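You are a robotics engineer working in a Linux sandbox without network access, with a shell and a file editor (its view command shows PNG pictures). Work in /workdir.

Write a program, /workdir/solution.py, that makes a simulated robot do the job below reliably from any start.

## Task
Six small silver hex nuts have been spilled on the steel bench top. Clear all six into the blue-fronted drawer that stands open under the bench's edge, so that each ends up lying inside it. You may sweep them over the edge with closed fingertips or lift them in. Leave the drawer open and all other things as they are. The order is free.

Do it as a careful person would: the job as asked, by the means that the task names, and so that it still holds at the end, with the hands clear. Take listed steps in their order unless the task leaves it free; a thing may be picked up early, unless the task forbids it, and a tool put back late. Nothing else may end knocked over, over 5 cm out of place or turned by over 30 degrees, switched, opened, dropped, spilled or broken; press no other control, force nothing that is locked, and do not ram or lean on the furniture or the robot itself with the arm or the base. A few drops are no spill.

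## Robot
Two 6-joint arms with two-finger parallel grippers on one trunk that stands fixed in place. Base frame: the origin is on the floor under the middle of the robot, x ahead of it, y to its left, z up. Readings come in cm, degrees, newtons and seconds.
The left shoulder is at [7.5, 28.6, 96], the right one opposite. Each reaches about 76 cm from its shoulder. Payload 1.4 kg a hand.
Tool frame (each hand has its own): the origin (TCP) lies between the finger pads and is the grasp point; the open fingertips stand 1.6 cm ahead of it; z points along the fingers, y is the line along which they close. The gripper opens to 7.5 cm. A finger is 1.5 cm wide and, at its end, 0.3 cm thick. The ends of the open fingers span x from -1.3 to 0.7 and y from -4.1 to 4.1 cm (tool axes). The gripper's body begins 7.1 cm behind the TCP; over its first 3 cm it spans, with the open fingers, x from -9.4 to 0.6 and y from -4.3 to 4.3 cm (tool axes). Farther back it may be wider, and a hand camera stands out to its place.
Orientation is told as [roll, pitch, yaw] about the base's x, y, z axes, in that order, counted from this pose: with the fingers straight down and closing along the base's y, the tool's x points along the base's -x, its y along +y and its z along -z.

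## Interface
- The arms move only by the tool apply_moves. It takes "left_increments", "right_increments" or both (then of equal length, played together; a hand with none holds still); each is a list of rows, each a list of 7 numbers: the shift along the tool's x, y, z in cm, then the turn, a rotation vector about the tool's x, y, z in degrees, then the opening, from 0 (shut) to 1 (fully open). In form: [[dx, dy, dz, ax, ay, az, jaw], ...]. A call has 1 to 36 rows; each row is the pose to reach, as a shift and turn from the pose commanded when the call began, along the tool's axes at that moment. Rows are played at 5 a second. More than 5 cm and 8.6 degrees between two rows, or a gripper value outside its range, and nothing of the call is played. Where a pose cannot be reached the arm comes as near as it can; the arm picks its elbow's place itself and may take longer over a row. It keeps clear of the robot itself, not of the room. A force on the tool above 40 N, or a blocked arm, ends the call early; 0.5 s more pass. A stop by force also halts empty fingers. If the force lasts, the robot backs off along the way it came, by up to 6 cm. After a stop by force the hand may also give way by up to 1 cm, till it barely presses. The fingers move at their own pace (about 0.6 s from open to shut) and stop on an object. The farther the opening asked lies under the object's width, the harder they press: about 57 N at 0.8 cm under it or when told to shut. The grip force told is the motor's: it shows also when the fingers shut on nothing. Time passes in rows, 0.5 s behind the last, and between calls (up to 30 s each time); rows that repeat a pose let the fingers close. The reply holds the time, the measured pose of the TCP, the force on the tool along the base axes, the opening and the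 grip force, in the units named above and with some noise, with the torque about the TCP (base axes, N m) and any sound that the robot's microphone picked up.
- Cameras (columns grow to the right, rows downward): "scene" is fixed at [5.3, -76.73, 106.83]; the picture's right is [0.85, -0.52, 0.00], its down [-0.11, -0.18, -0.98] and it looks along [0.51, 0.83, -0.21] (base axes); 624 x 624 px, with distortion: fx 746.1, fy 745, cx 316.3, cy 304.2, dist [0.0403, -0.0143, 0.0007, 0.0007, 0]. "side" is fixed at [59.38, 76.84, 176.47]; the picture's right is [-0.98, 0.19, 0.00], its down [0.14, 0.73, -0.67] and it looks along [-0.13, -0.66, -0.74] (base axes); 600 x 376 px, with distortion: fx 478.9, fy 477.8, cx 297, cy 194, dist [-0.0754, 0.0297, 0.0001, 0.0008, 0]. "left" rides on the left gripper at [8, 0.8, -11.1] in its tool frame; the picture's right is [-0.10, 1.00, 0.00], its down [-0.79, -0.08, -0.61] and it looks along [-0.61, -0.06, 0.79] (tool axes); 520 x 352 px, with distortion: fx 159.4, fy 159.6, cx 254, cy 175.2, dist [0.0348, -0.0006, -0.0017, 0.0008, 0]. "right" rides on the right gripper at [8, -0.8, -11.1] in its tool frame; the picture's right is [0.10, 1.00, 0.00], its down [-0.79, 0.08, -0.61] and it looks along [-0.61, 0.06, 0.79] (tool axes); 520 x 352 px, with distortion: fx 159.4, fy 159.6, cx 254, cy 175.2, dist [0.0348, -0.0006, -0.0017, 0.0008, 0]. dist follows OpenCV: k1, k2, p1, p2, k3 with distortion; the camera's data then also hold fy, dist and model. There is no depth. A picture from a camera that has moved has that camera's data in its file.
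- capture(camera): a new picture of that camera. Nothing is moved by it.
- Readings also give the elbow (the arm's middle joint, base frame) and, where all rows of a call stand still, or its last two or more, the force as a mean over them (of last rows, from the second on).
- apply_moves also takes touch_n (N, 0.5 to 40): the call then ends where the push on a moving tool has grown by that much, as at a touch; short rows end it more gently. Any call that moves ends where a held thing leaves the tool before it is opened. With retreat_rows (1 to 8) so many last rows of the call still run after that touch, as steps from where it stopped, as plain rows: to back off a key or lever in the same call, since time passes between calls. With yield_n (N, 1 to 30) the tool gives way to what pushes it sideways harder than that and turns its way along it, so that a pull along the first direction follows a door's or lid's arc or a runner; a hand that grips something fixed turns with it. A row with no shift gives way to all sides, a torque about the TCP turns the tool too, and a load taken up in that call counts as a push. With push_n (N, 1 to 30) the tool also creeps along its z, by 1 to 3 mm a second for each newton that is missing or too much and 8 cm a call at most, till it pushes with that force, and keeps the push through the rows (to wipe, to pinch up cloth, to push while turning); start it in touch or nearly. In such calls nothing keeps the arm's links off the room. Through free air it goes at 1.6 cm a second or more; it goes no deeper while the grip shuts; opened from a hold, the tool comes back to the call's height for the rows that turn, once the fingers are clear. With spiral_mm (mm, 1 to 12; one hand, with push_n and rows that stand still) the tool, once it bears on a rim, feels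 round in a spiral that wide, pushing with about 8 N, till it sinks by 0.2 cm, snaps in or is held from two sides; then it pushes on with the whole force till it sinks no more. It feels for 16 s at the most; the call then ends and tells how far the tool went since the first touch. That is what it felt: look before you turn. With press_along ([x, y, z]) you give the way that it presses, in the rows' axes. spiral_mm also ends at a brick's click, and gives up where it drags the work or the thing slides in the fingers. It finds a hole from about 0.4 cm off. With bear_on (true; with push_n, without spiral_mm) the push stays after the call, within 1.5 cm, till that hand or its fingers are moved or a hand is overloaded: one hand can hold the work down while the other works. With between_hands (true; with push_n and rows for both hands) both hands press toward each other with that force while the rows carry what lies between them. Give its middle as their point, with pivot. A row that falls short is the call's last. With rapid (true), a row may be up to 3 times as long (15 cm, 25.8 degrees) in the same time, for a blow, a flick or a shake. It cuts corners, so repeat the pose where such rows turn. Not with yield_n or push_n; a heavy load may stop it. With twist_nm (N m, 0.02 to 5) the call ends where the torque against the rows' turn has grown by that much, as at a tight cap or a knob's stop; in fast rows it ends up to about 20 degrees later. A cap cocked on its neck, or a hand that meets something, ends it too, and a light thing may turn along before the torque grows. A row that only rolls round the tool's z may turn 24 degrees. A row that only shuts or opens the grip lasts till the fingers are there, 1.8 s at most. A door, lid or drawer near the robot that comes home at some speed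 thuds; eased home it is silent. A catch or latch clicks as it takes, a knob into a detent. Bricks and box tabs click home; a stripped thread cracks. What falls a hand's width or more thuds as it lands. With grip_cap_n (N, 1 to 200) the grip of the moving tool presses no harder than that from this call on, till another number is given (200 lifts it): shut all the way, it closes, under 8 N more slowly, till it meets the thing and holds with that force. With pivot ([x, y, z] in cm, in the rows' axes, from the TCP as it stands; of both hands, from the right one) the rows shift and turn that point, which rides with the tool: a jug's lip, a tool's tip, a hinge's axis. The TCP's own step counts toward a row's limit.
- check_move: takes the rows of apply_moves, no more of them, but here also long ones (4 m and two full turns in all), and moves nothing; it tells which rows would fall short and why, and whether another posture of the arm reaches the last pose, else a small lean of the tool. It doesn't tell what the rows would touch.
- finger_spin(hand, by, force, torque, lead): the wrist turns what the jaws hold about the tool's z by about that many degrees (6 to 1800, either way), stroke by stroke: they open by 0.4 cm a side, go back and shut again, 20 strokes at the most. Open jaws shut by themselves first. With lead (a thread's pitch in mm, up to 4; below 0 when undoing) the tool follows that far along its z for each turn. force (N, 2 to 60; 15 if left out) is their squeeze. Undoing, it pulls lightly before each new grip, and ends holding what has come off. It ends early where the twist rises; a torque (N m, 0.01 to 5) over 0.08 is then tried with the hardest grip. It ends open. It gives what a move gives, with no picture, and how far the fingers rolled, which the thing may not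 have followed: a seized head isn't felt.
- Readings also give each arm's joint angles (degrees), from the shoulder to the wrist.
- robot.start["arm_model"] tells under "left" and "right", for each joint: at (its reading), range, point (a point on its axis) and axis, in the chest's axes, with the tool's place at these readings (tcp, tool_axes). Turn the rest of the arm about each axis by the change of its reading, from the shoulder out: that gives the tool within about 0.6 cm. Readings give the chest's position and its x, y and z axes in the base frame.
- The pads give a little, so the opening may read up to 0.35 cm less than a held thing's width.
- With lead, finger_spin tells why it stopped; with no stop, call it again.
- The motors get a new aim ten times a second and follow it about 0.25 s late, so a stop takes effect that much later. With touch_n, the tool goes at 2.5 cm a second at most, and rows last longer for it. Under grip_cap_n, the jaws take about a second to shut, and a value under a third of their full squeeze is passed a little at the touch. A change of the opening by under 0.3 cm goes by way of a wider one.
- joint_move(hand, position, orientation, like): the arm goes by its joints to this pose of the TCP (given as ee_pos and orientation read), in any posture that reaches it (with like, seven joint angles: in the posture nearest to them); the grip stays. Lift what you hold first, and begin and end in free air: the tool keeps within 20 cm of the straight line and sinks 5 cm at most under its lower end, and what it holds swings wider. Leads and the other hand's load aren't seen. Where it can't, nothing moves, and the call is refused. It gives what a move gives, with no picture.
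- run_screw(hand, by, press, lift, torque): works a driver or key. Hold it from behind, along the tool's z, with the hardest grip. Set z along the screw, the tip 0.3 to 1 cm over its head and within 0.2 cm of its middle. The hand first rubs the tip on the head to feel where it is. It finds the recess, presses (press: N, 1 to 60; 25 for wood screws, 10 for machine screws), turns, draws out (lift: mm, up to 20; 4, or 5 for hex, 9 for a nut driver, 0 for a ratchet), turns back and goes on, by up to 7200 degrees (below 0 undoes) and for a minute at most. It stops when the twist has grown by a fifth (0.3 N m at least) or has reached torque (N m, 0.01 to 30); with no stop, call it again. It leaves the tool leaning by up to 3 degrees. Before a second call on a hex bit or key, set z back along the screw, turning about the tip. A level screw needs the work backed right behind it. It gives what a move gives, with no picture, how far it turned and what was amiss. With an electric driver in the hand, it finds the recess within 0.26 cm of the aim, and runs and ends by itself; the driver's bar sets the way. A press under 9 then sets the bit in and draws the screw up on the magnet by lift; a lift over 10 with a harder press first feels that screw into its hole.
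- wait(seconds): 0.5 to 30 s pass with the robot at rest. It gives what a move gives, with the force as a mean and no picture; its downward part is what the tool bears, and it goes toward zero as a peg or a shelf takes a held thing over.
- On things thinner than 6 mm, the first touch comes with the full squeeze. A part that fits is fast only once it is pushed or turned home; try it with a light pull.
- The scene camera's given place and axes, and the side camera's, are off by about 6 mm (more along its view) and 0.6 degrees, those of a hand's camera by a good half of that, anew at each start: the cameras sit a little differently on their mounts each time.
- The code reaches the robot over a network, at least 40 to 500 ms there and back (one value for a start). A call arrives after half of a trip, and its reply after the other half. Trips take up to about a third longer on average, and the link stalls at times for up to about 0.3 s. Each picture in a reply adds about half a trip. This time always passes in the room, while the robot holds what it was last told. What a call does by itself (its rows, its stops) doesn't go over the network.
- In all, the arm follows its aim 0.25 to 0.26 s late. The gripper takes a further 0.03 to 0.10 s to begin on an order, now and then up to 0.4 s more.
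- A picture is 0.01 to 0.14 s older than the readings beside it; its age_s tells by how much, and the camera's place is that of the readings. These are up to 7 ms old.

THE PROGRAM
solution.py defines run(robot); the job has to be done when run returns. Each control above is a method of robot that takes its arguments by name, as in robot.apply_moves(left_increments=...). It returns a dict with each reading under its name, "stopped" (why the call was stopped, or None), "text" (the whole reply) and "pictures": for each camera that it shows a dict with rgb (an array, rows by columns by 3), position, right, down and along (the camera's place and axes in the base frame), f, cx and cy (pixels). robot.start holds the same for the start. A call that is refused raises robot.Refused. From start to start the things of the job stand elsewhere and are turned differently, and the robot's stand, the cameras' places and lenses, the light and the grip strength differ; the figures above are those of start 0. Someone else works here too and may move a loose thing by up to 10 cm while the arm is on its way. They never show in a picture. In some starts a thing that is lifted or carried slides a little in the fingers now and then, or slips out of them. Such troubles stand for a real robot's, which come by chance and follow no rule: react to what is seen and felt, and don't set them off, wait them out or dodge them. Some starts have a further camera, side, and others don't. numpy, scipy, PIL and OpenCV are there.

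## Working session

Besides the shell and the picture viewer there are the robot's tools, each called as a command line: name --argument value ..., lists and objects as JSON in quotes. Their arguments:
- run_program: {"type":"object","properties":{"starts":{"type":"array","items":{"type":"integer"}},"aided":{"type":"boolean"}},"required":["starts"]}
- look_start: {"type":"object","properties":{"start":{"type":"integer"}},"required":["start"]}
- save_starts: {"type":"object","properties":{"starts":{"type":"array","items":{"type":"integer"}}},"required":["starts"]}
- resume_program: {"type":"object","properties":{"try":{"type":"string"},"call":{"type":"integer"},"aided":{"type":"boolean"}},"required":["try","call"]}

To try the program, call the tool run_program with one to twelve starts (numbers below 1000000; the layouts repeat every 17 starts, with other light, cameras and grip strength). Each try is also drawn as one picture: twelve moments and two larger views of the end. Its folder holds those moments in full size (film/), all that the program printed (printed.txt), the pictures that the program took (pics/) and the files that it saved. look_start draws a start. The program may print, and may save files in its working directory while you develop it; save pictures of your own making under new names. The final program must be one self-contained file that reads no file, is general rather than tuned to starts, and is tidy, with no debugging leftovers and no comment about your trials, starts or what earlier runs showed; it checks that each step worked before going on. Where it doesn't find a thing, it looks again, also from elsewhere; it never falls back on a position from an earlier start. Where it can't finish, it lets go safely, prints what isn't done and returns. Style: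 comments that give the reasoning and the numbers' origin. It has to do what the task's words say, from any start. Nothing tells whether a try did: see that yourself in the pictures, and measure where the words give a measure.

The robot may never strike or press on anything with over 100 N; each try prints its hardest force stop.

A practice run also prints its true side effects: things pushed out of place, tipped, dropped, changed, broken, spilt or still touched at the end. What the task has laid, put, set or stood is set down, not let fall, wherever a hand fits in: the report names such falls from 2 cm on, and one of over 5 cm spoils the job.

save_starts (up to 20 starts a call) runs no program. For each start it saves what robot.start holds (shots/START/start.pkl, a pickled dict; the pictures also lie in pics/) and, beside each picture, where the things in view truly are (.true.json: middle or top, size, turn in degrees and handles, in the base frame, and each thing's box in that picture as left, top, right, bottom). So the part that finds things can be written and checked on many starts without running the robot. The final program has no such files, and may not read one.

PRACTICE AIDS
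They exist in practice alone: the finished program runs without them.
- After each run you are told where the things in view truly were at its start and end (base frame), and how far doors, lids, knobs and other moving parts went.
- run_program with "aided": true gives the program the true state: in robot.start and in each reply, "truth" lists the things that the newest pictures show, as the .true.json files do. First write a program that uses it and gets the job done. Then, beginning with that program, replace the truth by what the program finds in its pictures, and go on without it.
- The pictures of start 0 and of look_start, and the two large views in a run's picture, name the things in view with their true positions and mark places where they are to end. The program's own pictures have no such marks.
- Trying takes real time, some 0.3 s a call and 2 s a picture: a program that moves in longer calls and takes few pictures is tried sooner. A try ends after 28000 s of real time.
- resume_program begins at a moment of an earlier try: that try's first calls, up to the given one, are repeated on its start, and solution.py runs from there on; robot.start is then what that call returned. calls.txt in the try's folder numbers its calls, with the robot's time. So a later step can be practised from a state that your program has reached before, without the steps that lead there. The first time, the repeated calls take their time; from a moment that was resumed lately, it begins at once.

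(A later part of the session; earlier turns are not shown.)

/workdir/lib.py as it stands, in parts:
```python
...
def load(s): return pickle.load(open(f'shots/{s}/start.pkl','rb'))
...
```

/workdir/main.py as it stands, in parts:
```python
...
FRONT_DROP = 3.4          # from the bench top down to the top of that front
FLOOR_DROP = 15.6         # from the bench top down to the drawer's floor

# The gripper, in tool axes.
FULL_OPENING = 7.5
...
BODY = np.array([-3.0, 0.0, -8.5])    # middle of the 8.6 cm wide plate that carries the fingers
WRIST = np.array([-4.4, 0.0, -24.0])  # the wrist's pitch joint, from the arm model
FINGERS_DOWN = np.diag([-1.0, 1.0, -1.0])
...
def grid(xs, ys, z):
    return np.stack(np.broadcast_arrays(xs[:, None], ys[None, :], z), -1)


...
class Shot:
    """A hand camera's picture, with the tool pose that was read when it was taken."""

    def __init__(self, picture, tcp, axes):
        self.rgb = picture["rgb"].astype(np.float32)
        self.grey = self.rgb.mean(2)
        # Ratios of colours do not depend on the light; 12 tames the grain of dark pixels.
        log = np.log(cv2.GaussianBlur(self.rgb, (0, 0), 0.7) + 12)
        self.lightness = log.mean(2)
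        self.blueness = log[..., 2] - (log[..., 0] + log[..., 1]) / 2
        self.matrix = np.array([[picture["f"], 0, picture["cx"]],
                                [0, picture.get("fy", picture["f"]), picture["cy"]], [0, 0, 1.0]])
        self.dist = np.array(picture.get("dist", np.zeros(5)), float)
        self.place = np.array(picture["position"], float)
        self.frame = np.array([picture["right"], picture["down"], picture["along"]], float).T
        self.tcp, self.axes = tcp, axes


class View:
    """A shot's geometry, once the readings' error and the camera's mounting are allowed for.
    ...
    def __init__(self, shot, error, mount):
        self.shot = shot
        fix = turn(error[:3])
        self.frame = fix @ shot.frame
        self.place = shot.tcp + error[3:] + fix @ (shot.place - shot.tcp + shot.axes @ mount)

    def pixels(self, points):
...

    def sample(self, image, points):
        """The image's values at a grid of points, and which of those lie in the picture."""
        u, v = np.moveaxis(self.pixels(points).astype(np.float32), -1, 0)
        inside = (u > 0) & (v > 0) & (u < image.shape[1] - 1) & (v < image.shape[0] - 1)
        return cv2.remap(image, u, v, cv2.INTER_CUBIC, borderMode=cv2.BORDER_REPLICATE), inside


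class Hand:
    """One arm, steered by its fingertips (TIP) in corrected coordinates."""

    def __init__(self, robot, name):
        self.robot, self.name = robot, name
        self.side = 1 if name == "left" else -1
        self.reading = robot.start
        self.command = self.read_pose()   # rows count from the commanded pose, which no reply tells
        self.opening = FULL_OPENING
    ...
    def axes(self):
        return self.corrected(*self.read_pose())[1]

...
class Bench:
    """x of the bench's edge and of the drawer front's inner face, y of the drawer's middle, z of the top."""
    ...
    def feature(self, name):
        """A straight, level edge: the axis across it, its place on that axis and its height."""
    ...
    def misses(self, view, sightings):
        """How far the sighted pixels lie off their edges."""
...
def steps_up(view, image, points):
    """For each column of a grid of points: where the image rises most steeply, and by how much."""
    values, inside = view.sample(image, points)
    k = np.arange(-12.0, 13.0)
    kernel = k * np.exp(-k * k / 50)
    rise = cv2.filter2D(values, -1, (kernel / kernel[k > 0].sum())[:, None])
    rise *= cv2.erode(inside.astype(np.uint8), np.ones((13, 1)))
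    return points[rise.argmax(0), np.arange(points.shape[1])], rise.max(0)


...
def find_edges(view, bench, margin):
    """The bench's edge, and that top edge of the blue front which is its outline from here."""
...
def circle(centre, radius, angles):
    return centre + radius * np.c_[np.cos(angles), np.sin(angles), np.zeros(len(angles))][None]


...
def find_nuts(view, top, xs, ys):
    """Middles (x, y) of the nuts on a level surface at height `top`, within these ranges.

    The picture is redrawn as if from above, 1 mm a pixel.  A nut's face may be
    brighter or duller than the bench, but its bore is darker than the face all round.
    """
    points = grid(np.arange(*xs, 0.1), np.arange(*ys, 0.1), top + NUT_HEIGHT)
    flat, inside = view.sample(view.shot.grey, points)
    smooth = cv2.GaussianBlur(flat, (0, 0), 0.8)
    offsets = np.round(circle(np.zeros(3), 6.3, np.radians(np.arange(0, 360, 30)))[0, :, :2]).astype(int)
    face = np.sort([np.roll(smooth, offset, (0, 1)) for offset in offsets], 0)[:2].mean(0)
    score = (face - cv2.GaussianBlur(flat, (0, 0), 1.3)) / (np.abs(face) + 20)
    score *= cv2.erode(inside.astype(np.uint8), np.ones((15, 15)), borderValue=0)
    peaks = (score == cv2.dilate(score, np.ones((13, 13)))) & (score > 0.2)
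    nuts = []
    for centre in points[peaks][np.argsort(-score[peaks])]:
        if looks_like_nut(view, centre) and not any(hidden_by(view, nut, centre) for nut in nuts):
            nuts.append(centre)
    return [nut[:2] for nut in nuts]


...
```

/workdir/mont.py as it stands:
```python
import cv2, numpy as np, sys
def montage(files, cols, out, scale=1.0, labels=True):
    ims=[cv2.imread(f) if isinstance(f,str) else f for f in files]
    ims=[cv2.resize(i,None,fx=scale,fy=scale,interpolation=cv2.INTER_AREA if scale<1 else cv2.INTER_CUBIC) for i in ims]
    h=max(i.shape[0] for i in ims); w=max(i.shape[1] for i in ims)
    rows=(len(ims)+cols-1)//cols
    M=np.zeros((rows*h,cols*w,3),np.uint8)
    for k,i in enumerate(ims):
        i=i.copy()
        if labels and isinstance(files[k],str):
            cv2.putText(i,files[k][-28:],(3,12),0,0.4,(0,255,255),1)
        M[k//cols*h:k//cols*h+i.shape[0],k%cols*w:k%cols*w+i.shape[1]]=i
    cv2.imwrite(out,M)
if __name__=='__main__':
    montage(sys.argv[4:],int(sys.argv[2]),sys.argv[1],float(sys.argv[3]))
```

View /workdir/v/a.png

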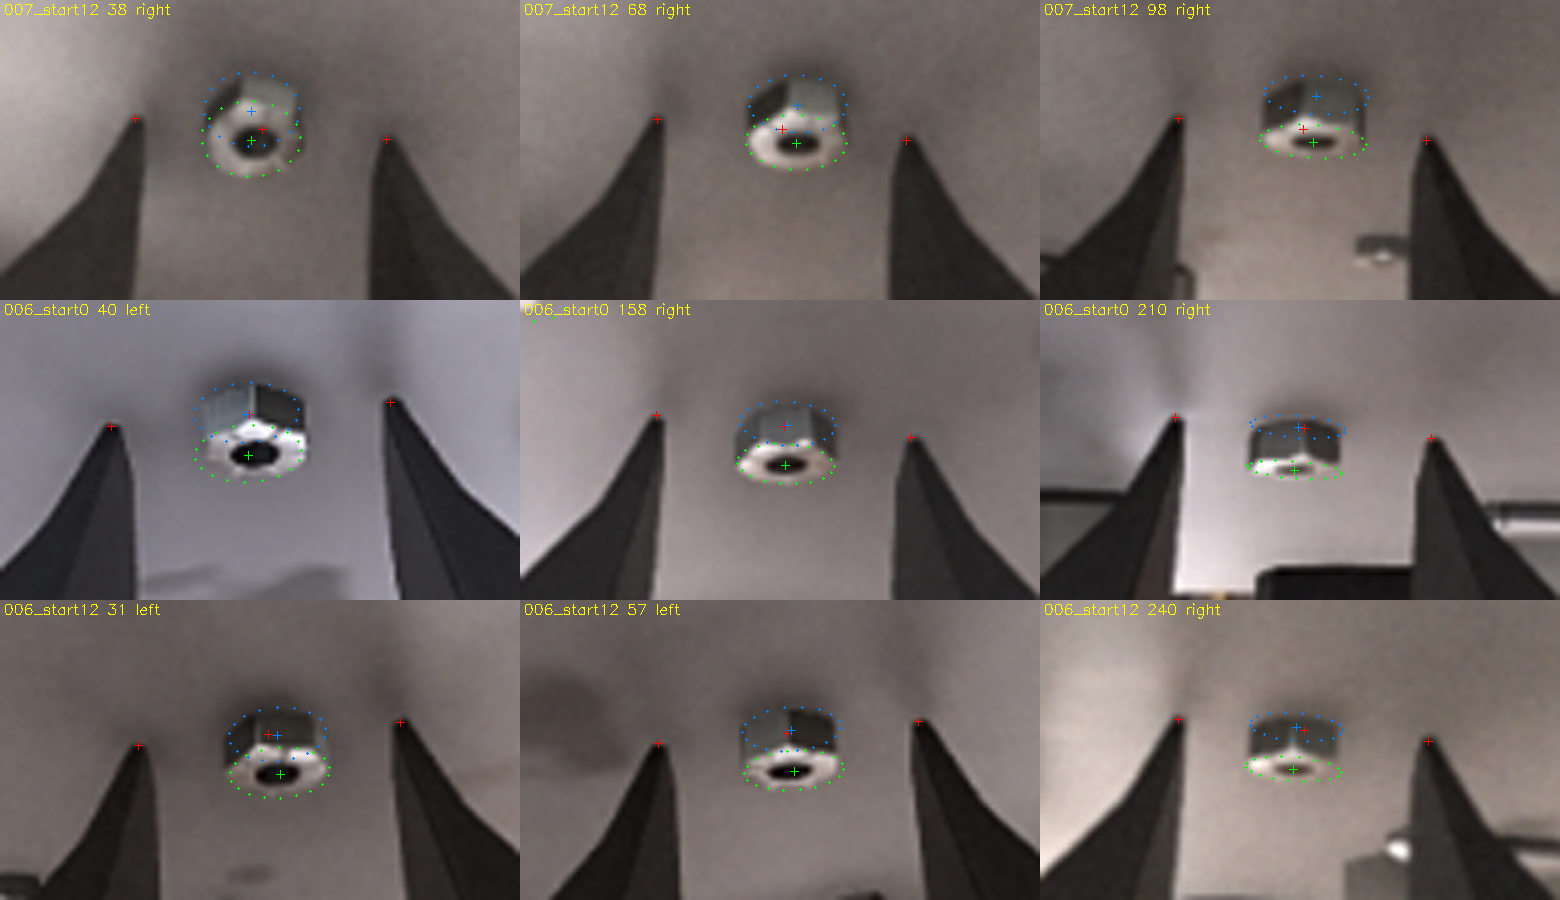

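```bash
cd /workdir && cat > gap.py <<'E'
import pickle,sys,numpy as np,cv2
from mont import montage
import main as M
np.set_printoptions(precision=2,suppress=True)
ims=[]
for a in sys.argv[2:]:
  run,ns=a.split(':'); ns=[int(n) for n in ns.split(',')]
  for s in pickle.load(open(f'runs/{run}/shots.pkl','rb')):
    if s['n'] in ns:
        sh=M.Shot(s['pic'],s['tcp'],s['axes']); v=M.View(sh,s['error'],s['mount']); b=M.Bench(**s['bench'])
        c=np.ascontiguousarray(s['pic']['rgb'][:,:,::-1])
        for name in('edge','inner','outer'):
            _,x,z=b.feature(name)
            for p in v.pixels(M.grid(np.array([x]),b.middle+np.arange(-23,23.1,1),z)[0]): cv2.circle(c,tuple(np.round(p).astype(int)),1,(0,255,255),-1)
        try:
            f=M.find_edges(v,b,3); print(run,s['n'],v.place,list(f),b.misses(v,f))
            for k,P in f.items():
                for p in P: cv2.circle(c,tuple(np.round(p).astype(int)),4,(0,0,255),1)
        except M.Trouble as e: print(e)
        cv2.putText(c,f"{run} {s['n']} {s['hand']}",(3,14),0,0.5,(0,255,255),1)
        ims.append(c)
montage(ims,int(sys.argv[1]),'v/a.png',1.4)
E
python3 gap.py 2 006_start0:164,76 006_start12:246,200
```

```text
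006_start0 76 [33.64 15.02 88.66] ['edge', 'outer'] [ 0.69 -0.07  0.26  0.13]
006_start0 164 [ 34.39 -19.15  88.7 ] ['edge', 'outer'] [-0.71  2.27  0.02  0.52]
006_start12 200 [ 29.47 -10.04  88.57] ['edge', 'outer'] [-0.16  0.44 -0.1  -0.05]
006_start12 246 [29.47 -7.5  88.36] ['edge', 'outer'] [-0.25  2.32 -0.04 -0.06]
```

View /workdir/v/a.png

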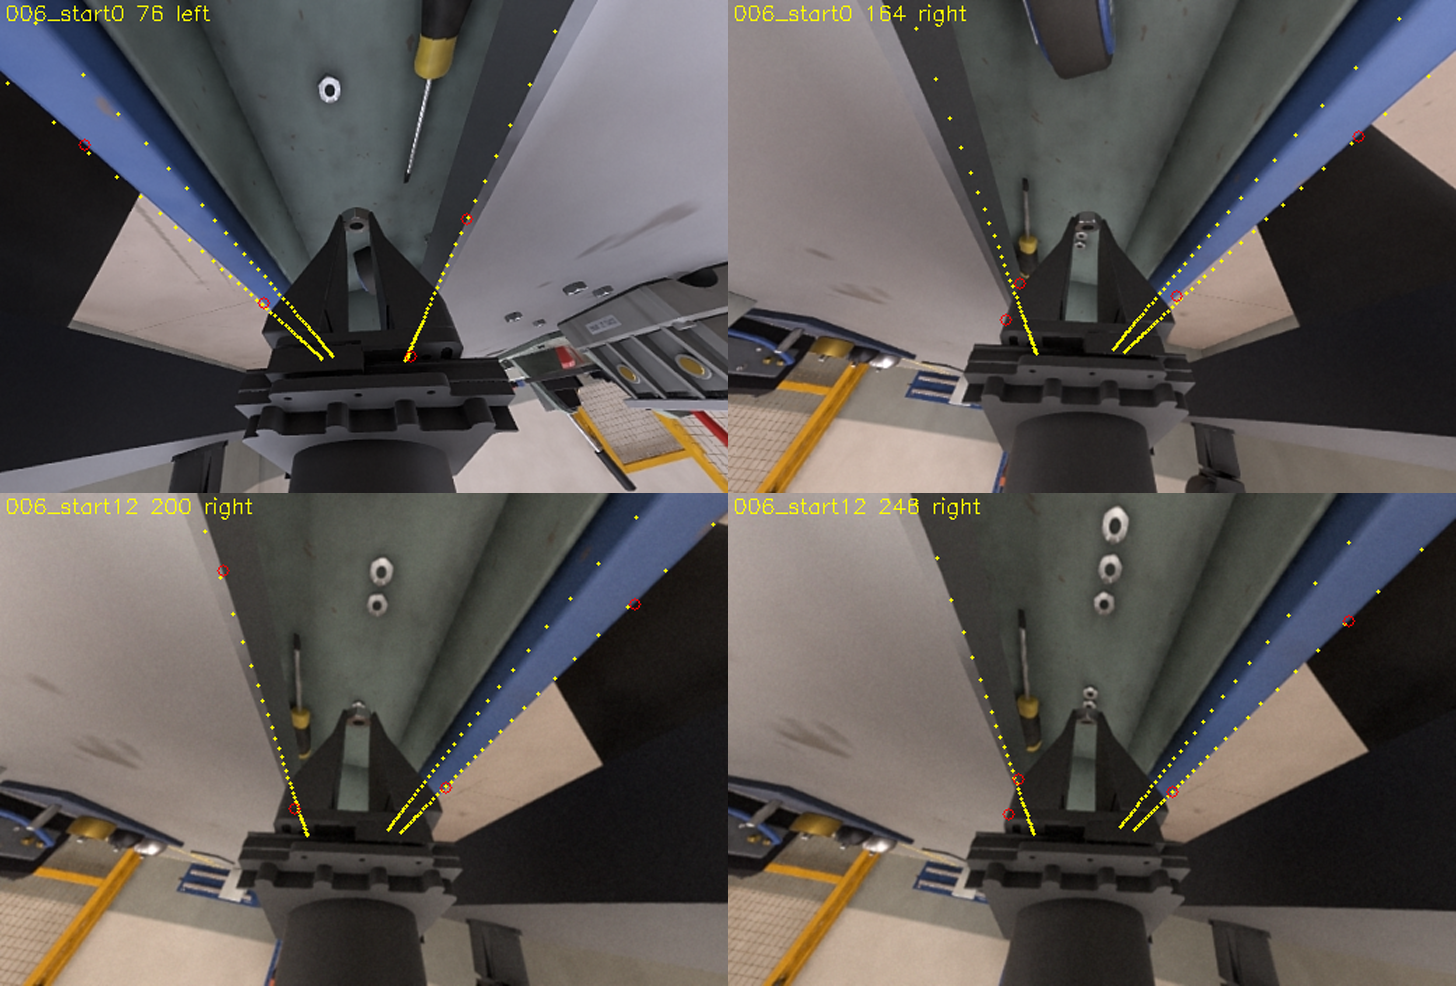

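```bash
cd /workdir && cat > desc.py <<'E'
import sys,re,numpy as np
for run in sys.argv[1:]:
    seq=[]
    for l in open(f'runs/{run}/dev.txt'):
        if l.startswith('   mv'):
            n=[float(x) for x in re.findall(r'-?\d+\.?\d*',l)]
            seq.append(n)
        elif l.startswith('FELT'):
            k=len(seq)-2
            while k>0 and 0<seq[k-1][4]-seq[k][4]<0.6: k-=1
            print(run[4:],l.split()[1],l.split()[2][0],'x%.0f z%.0f'%(seq[-1][2],seq[-1][4]),' '.join('%.2f/%.0f'%(s[7],s[10]) for s in seq[k:]))
E
python3 desc.py 006_start0 006_start12
```

```text
start0 22 l x46 z81 0.05/1 0.26/0 0.50/3 0.69/2 0.64/3 0.71/2 0.75/3 1.23/5 1.72/8 0.94/4
start0 30 l x47 z81 0.33/0 0.24/-1 0.59/1 0.83/3 1.31/6 0.53/2
start0 39 l x47 z81 -0.38/-0 0.12/1 0.46/1 0.80/2 1.28/6 1.76/8 0.99/4
start0 55 l x35 z67 0.22/3 0.27/2 0.23/2 0.27/2 0.61/7 1.10/9 1.57/14 0.82/7
start0 69 l x52 z81 0.76/2 0.49/1 0.70/2 0.68/0 0.82/2 1.27/5 1.75/6 0.97/4
start0 85 l x35 z67 0.26/2 0.28/2 0.33/2 0.32/2 0.79/6 1.27/10 1.73/15 0.98/8
start0 106 r x54 z82 0.77/1 0.73/2 0.82/1 1.23/5 1.69/7 0.95/3
start0 115 r x53 z82 -0.61/-0 -0.02/0 0.51/2 0.82/4 1.27/5 1.72/9 0.99/4
start0 124 r x53 z82 -0.29/0 0.25/0 0.70/1 0.83/4 1.29/5 1.73/8 1.00/4
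start0 132 r x53 z82 -0.38/0 0.08/2 0.59/2 0.85/3 1.31/6 0.57/2
start0 148 r x57 z82 -0.83/-0 -0.29/0 0.07/0 0.35/2 0.68/2 1.14/5 1.58/7 0.88/2
start0 157 r x56 z82 -0.63/-0 -0.16/0 0.43/2 0.79/3 1.25/4 1.71/6 0.96/2
start0 177 r x63 z82 0.96/3 0.32/1 0.55/1 0.94/2 0.88/2 1.30/5 1.76/6 1.03/3
start0 186 r x62 z82 -0.60/-1 -0.09/1 0.45/2 0.84/2 1.26/4 1.71/5 0.98/3
start0 200 r x64 z83 -0.76/0 -0.31/0 0.16/3 0.67/2 1.10/3 1.56/4 0.83/3
start0 209 r x62 z83 -0.62/-1 -0.13/-0 0.58/1 0.94/1 1.26/3 1.71/6 1.01/2
start12 21 l x42 z82 0.68/1 0.58/2 0.53/1 0.63/3 1.09/6 1.57/7 0.81/4
start12 30 l x42 z81 0.09/0 0.53/1 0.77/1 0.79/3 1.25/6 1.75/8 0.99/5
start12 56 l x52 z81 0.57/2 0.44/2 0.65/2 0.51/2 0.81/3 1.29/7 1.75/9 0.99/4
start12 72 l x31 z66 0.06/2 0.11/2 0.10/2 0.31/7 0.78/12 1.23/21 1.71/24 0.98/14
start12 92 r x43 z82 0.50/1 0.64/4 1.10/7 1.56/9 0.83/4
start12 101 r x42 z82 -0.57/1 -0.05/0 0.50/2 0.77/4 1.24/7 1.69/9 0.94/5
start12 110 r x42 z82 0.21/1 0.51/2 0.44/2 0.84/4 1.29/7 1.73/10 1.00/6
start12 125 r x31 z66 0.18/2 0.15/1 0.20/2 0.55/8 1.00/11 1.41/17 0.72/8
start12 138 r x48 z82 -0.66/0 -0.21/0 0.14/1 0.46/3 0.92/4 1.37/7 0.64/2
start12 147 r x48 z82 -0.59/0 -0.04/0 0.34/2 0.79/2 1.22/7 1.70/8 0.95/3
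start12 156 r x47 z82 -0.15/1 0.26/1 0.65/2 0.82/3 1.28/6 1.74/7 0.98/4
start12 171 r x31 z66 0.16/1 0.15/2 0.21/2 0.63/8 1.08/11 1.53/15 0.82/9
start12 184 r x50 z82 -0.34/1 0.07/0 0.44/2 0.56/1 0.89/4 1.34/6 0.61/3
start12 193 r x50 z82 -0.52/-1 -0.06/0 0.39/2 0.78/5 1.23/7 1.69/10 0.93/5
start12 208 r x31 z66 0.08/1 0.20/2 0.17/3 0.63/6 1.09/11 1.55/13 0.84/6
start12 221 r x60 z82 -0.55/-0 -0.09/1 0.34/2 0.80/5 1.26/6 1.72/7 1.01/4
start12 230 r x58 z82 -0.59/-0 -0.14/2 0.31/4 0.78/6 1.22/6 1.67/8 0.94/6
start12 239 r x58 z82 0.73/1 0.78/2 0.76/2 0.85/4 1.30/6 1.76/8 1.02/4
```

```bash
cd /workdir && cp main.py main_v1.py && python3 - <<'E'
s=open('main.py').read()
def rep(a,b,new,incl=False):
    global s
    i=s.index(a); j=s.index(b,i) if b else len(s)
    s=s[:i]+new+s[j:]
def sub(a,b):
    global s
    assert s.count(a)==1,(a,s.count(a))
    s=s.replace(a,b)

sub('''FLOOR_DROP = 15.6         # from the bench top down to the drawer's floor
''','''FLOOR_DROP = 15.6         # from the bench top down to the drawer's floor
FREE_DEPTH = 29.5         # the bench's front strip, less 2 cm to spare; tall fixtures stand behind it
''')
sub('''WRIST = np''','''BODY_CORNERS = np.array([[-9.4, -4.3, -7.1], [-9.4, 4.3, -7.1]])   # its corners that stand out ahead
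WRIST = np''')

sub('''def __init__(self, picture, tcp, axes):''','''def __init__(self, picture, tcp, axes, width):''')
sub('''        self.tcp, self.axes = tcp, axes
''','''        self.tcp, self.axes, self.width = tcp, axes, width
        self.clear = self.clear_of_gripper()

    def clear_of_gripper(self):
        """A mask of the pixels that neither the tapering fingers nor the body behind them cover."""
        half = self.width / 2
        finger = np.array([[0.7, half - 0.3, 1.8], [0.7, half + 0.6, 1.8], [0.7, half + 3.2, -5.5],
                           [0.7, half - 0.3, -5.5], [-4.5, half - 0.3, -4.0]])
        body = np.array([[x, y, z] for x, z in ((0.7, -5.5), (-9.4, -12)) for y in (-5.5, 5.5)])
        view, clear = View(self, np.zeros(6), np.zeros(3)), np.ones(self.grey.shape, np.uint8)
        for part in (finger, finger * [1, -1, 1], body):
            outline = view.pixels(self.tcp + part @ self.axes.T).round().astype(np.int32)
            cv2.fillConvexPoly(clear, cv2.convexHull(outline), 0)
        return clear
''')
rep('''    def sample(self, image, points):''','''class Hand:''','''    def sample(self, image, points):
        """The image's values at a grid of points, and which of those points can be seen."""
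        u, v = np.moveaxis(self.pixels(points).astype(np.float32), -1, 0)
        return (cv2.remap(image, u, v, cv2.INTER_CUBIC, borderMode=cv2.BORDER_REPLICATE),
                cv2.remap(self.shot.clear, u, v, cv2.INTER_NEAREST))


''')
s=s.replace('inside.astype(np.uint8)','visible').replace('values, inside =','values, visible =').replace('flat, inside =','flat, visible =')
open('main.py','w').write(s)
E
cat > mask.py <<'E'
import pickle,sys,numpy as np,cv2
from mont import montage
import main as M
ims=[]
for a in sys.argv[2:]:
  run,ns=a.split(':'); ns=[int(n) for n in ns.split(',')]
  for s in pickle.load(open(f'runs/{run}/shots.pkl','rb')):
    if s['n'] in ns:
        sh=M.Shot(s['pic'],s['tcp'],s['axes'],s['width']); v=M.View(sh,s['error'],s['mount'])
        c=np.ascontiguousarray((255*(s['pic']['rgb'][:,:,::-1]/255)**0.6).astype(np.uint8))
        cl=v.clear if hasattr(v,'clear') else sh.clear
        cv2.drawContours(c,cv2.findContours(1-cl,cv2.RETR_LIST,cv2.CHAIN_APPROX_NONE)[0],-1,(0,0,255),1)
        ims.append(c[120:300,100:420])
montage(ims,int(sys.argv[1]),'v/a.png',2)
E
python3 mask.py 2 006_start0:8,40,76 006_start12:83,240,246
```

```text
(no output)
```

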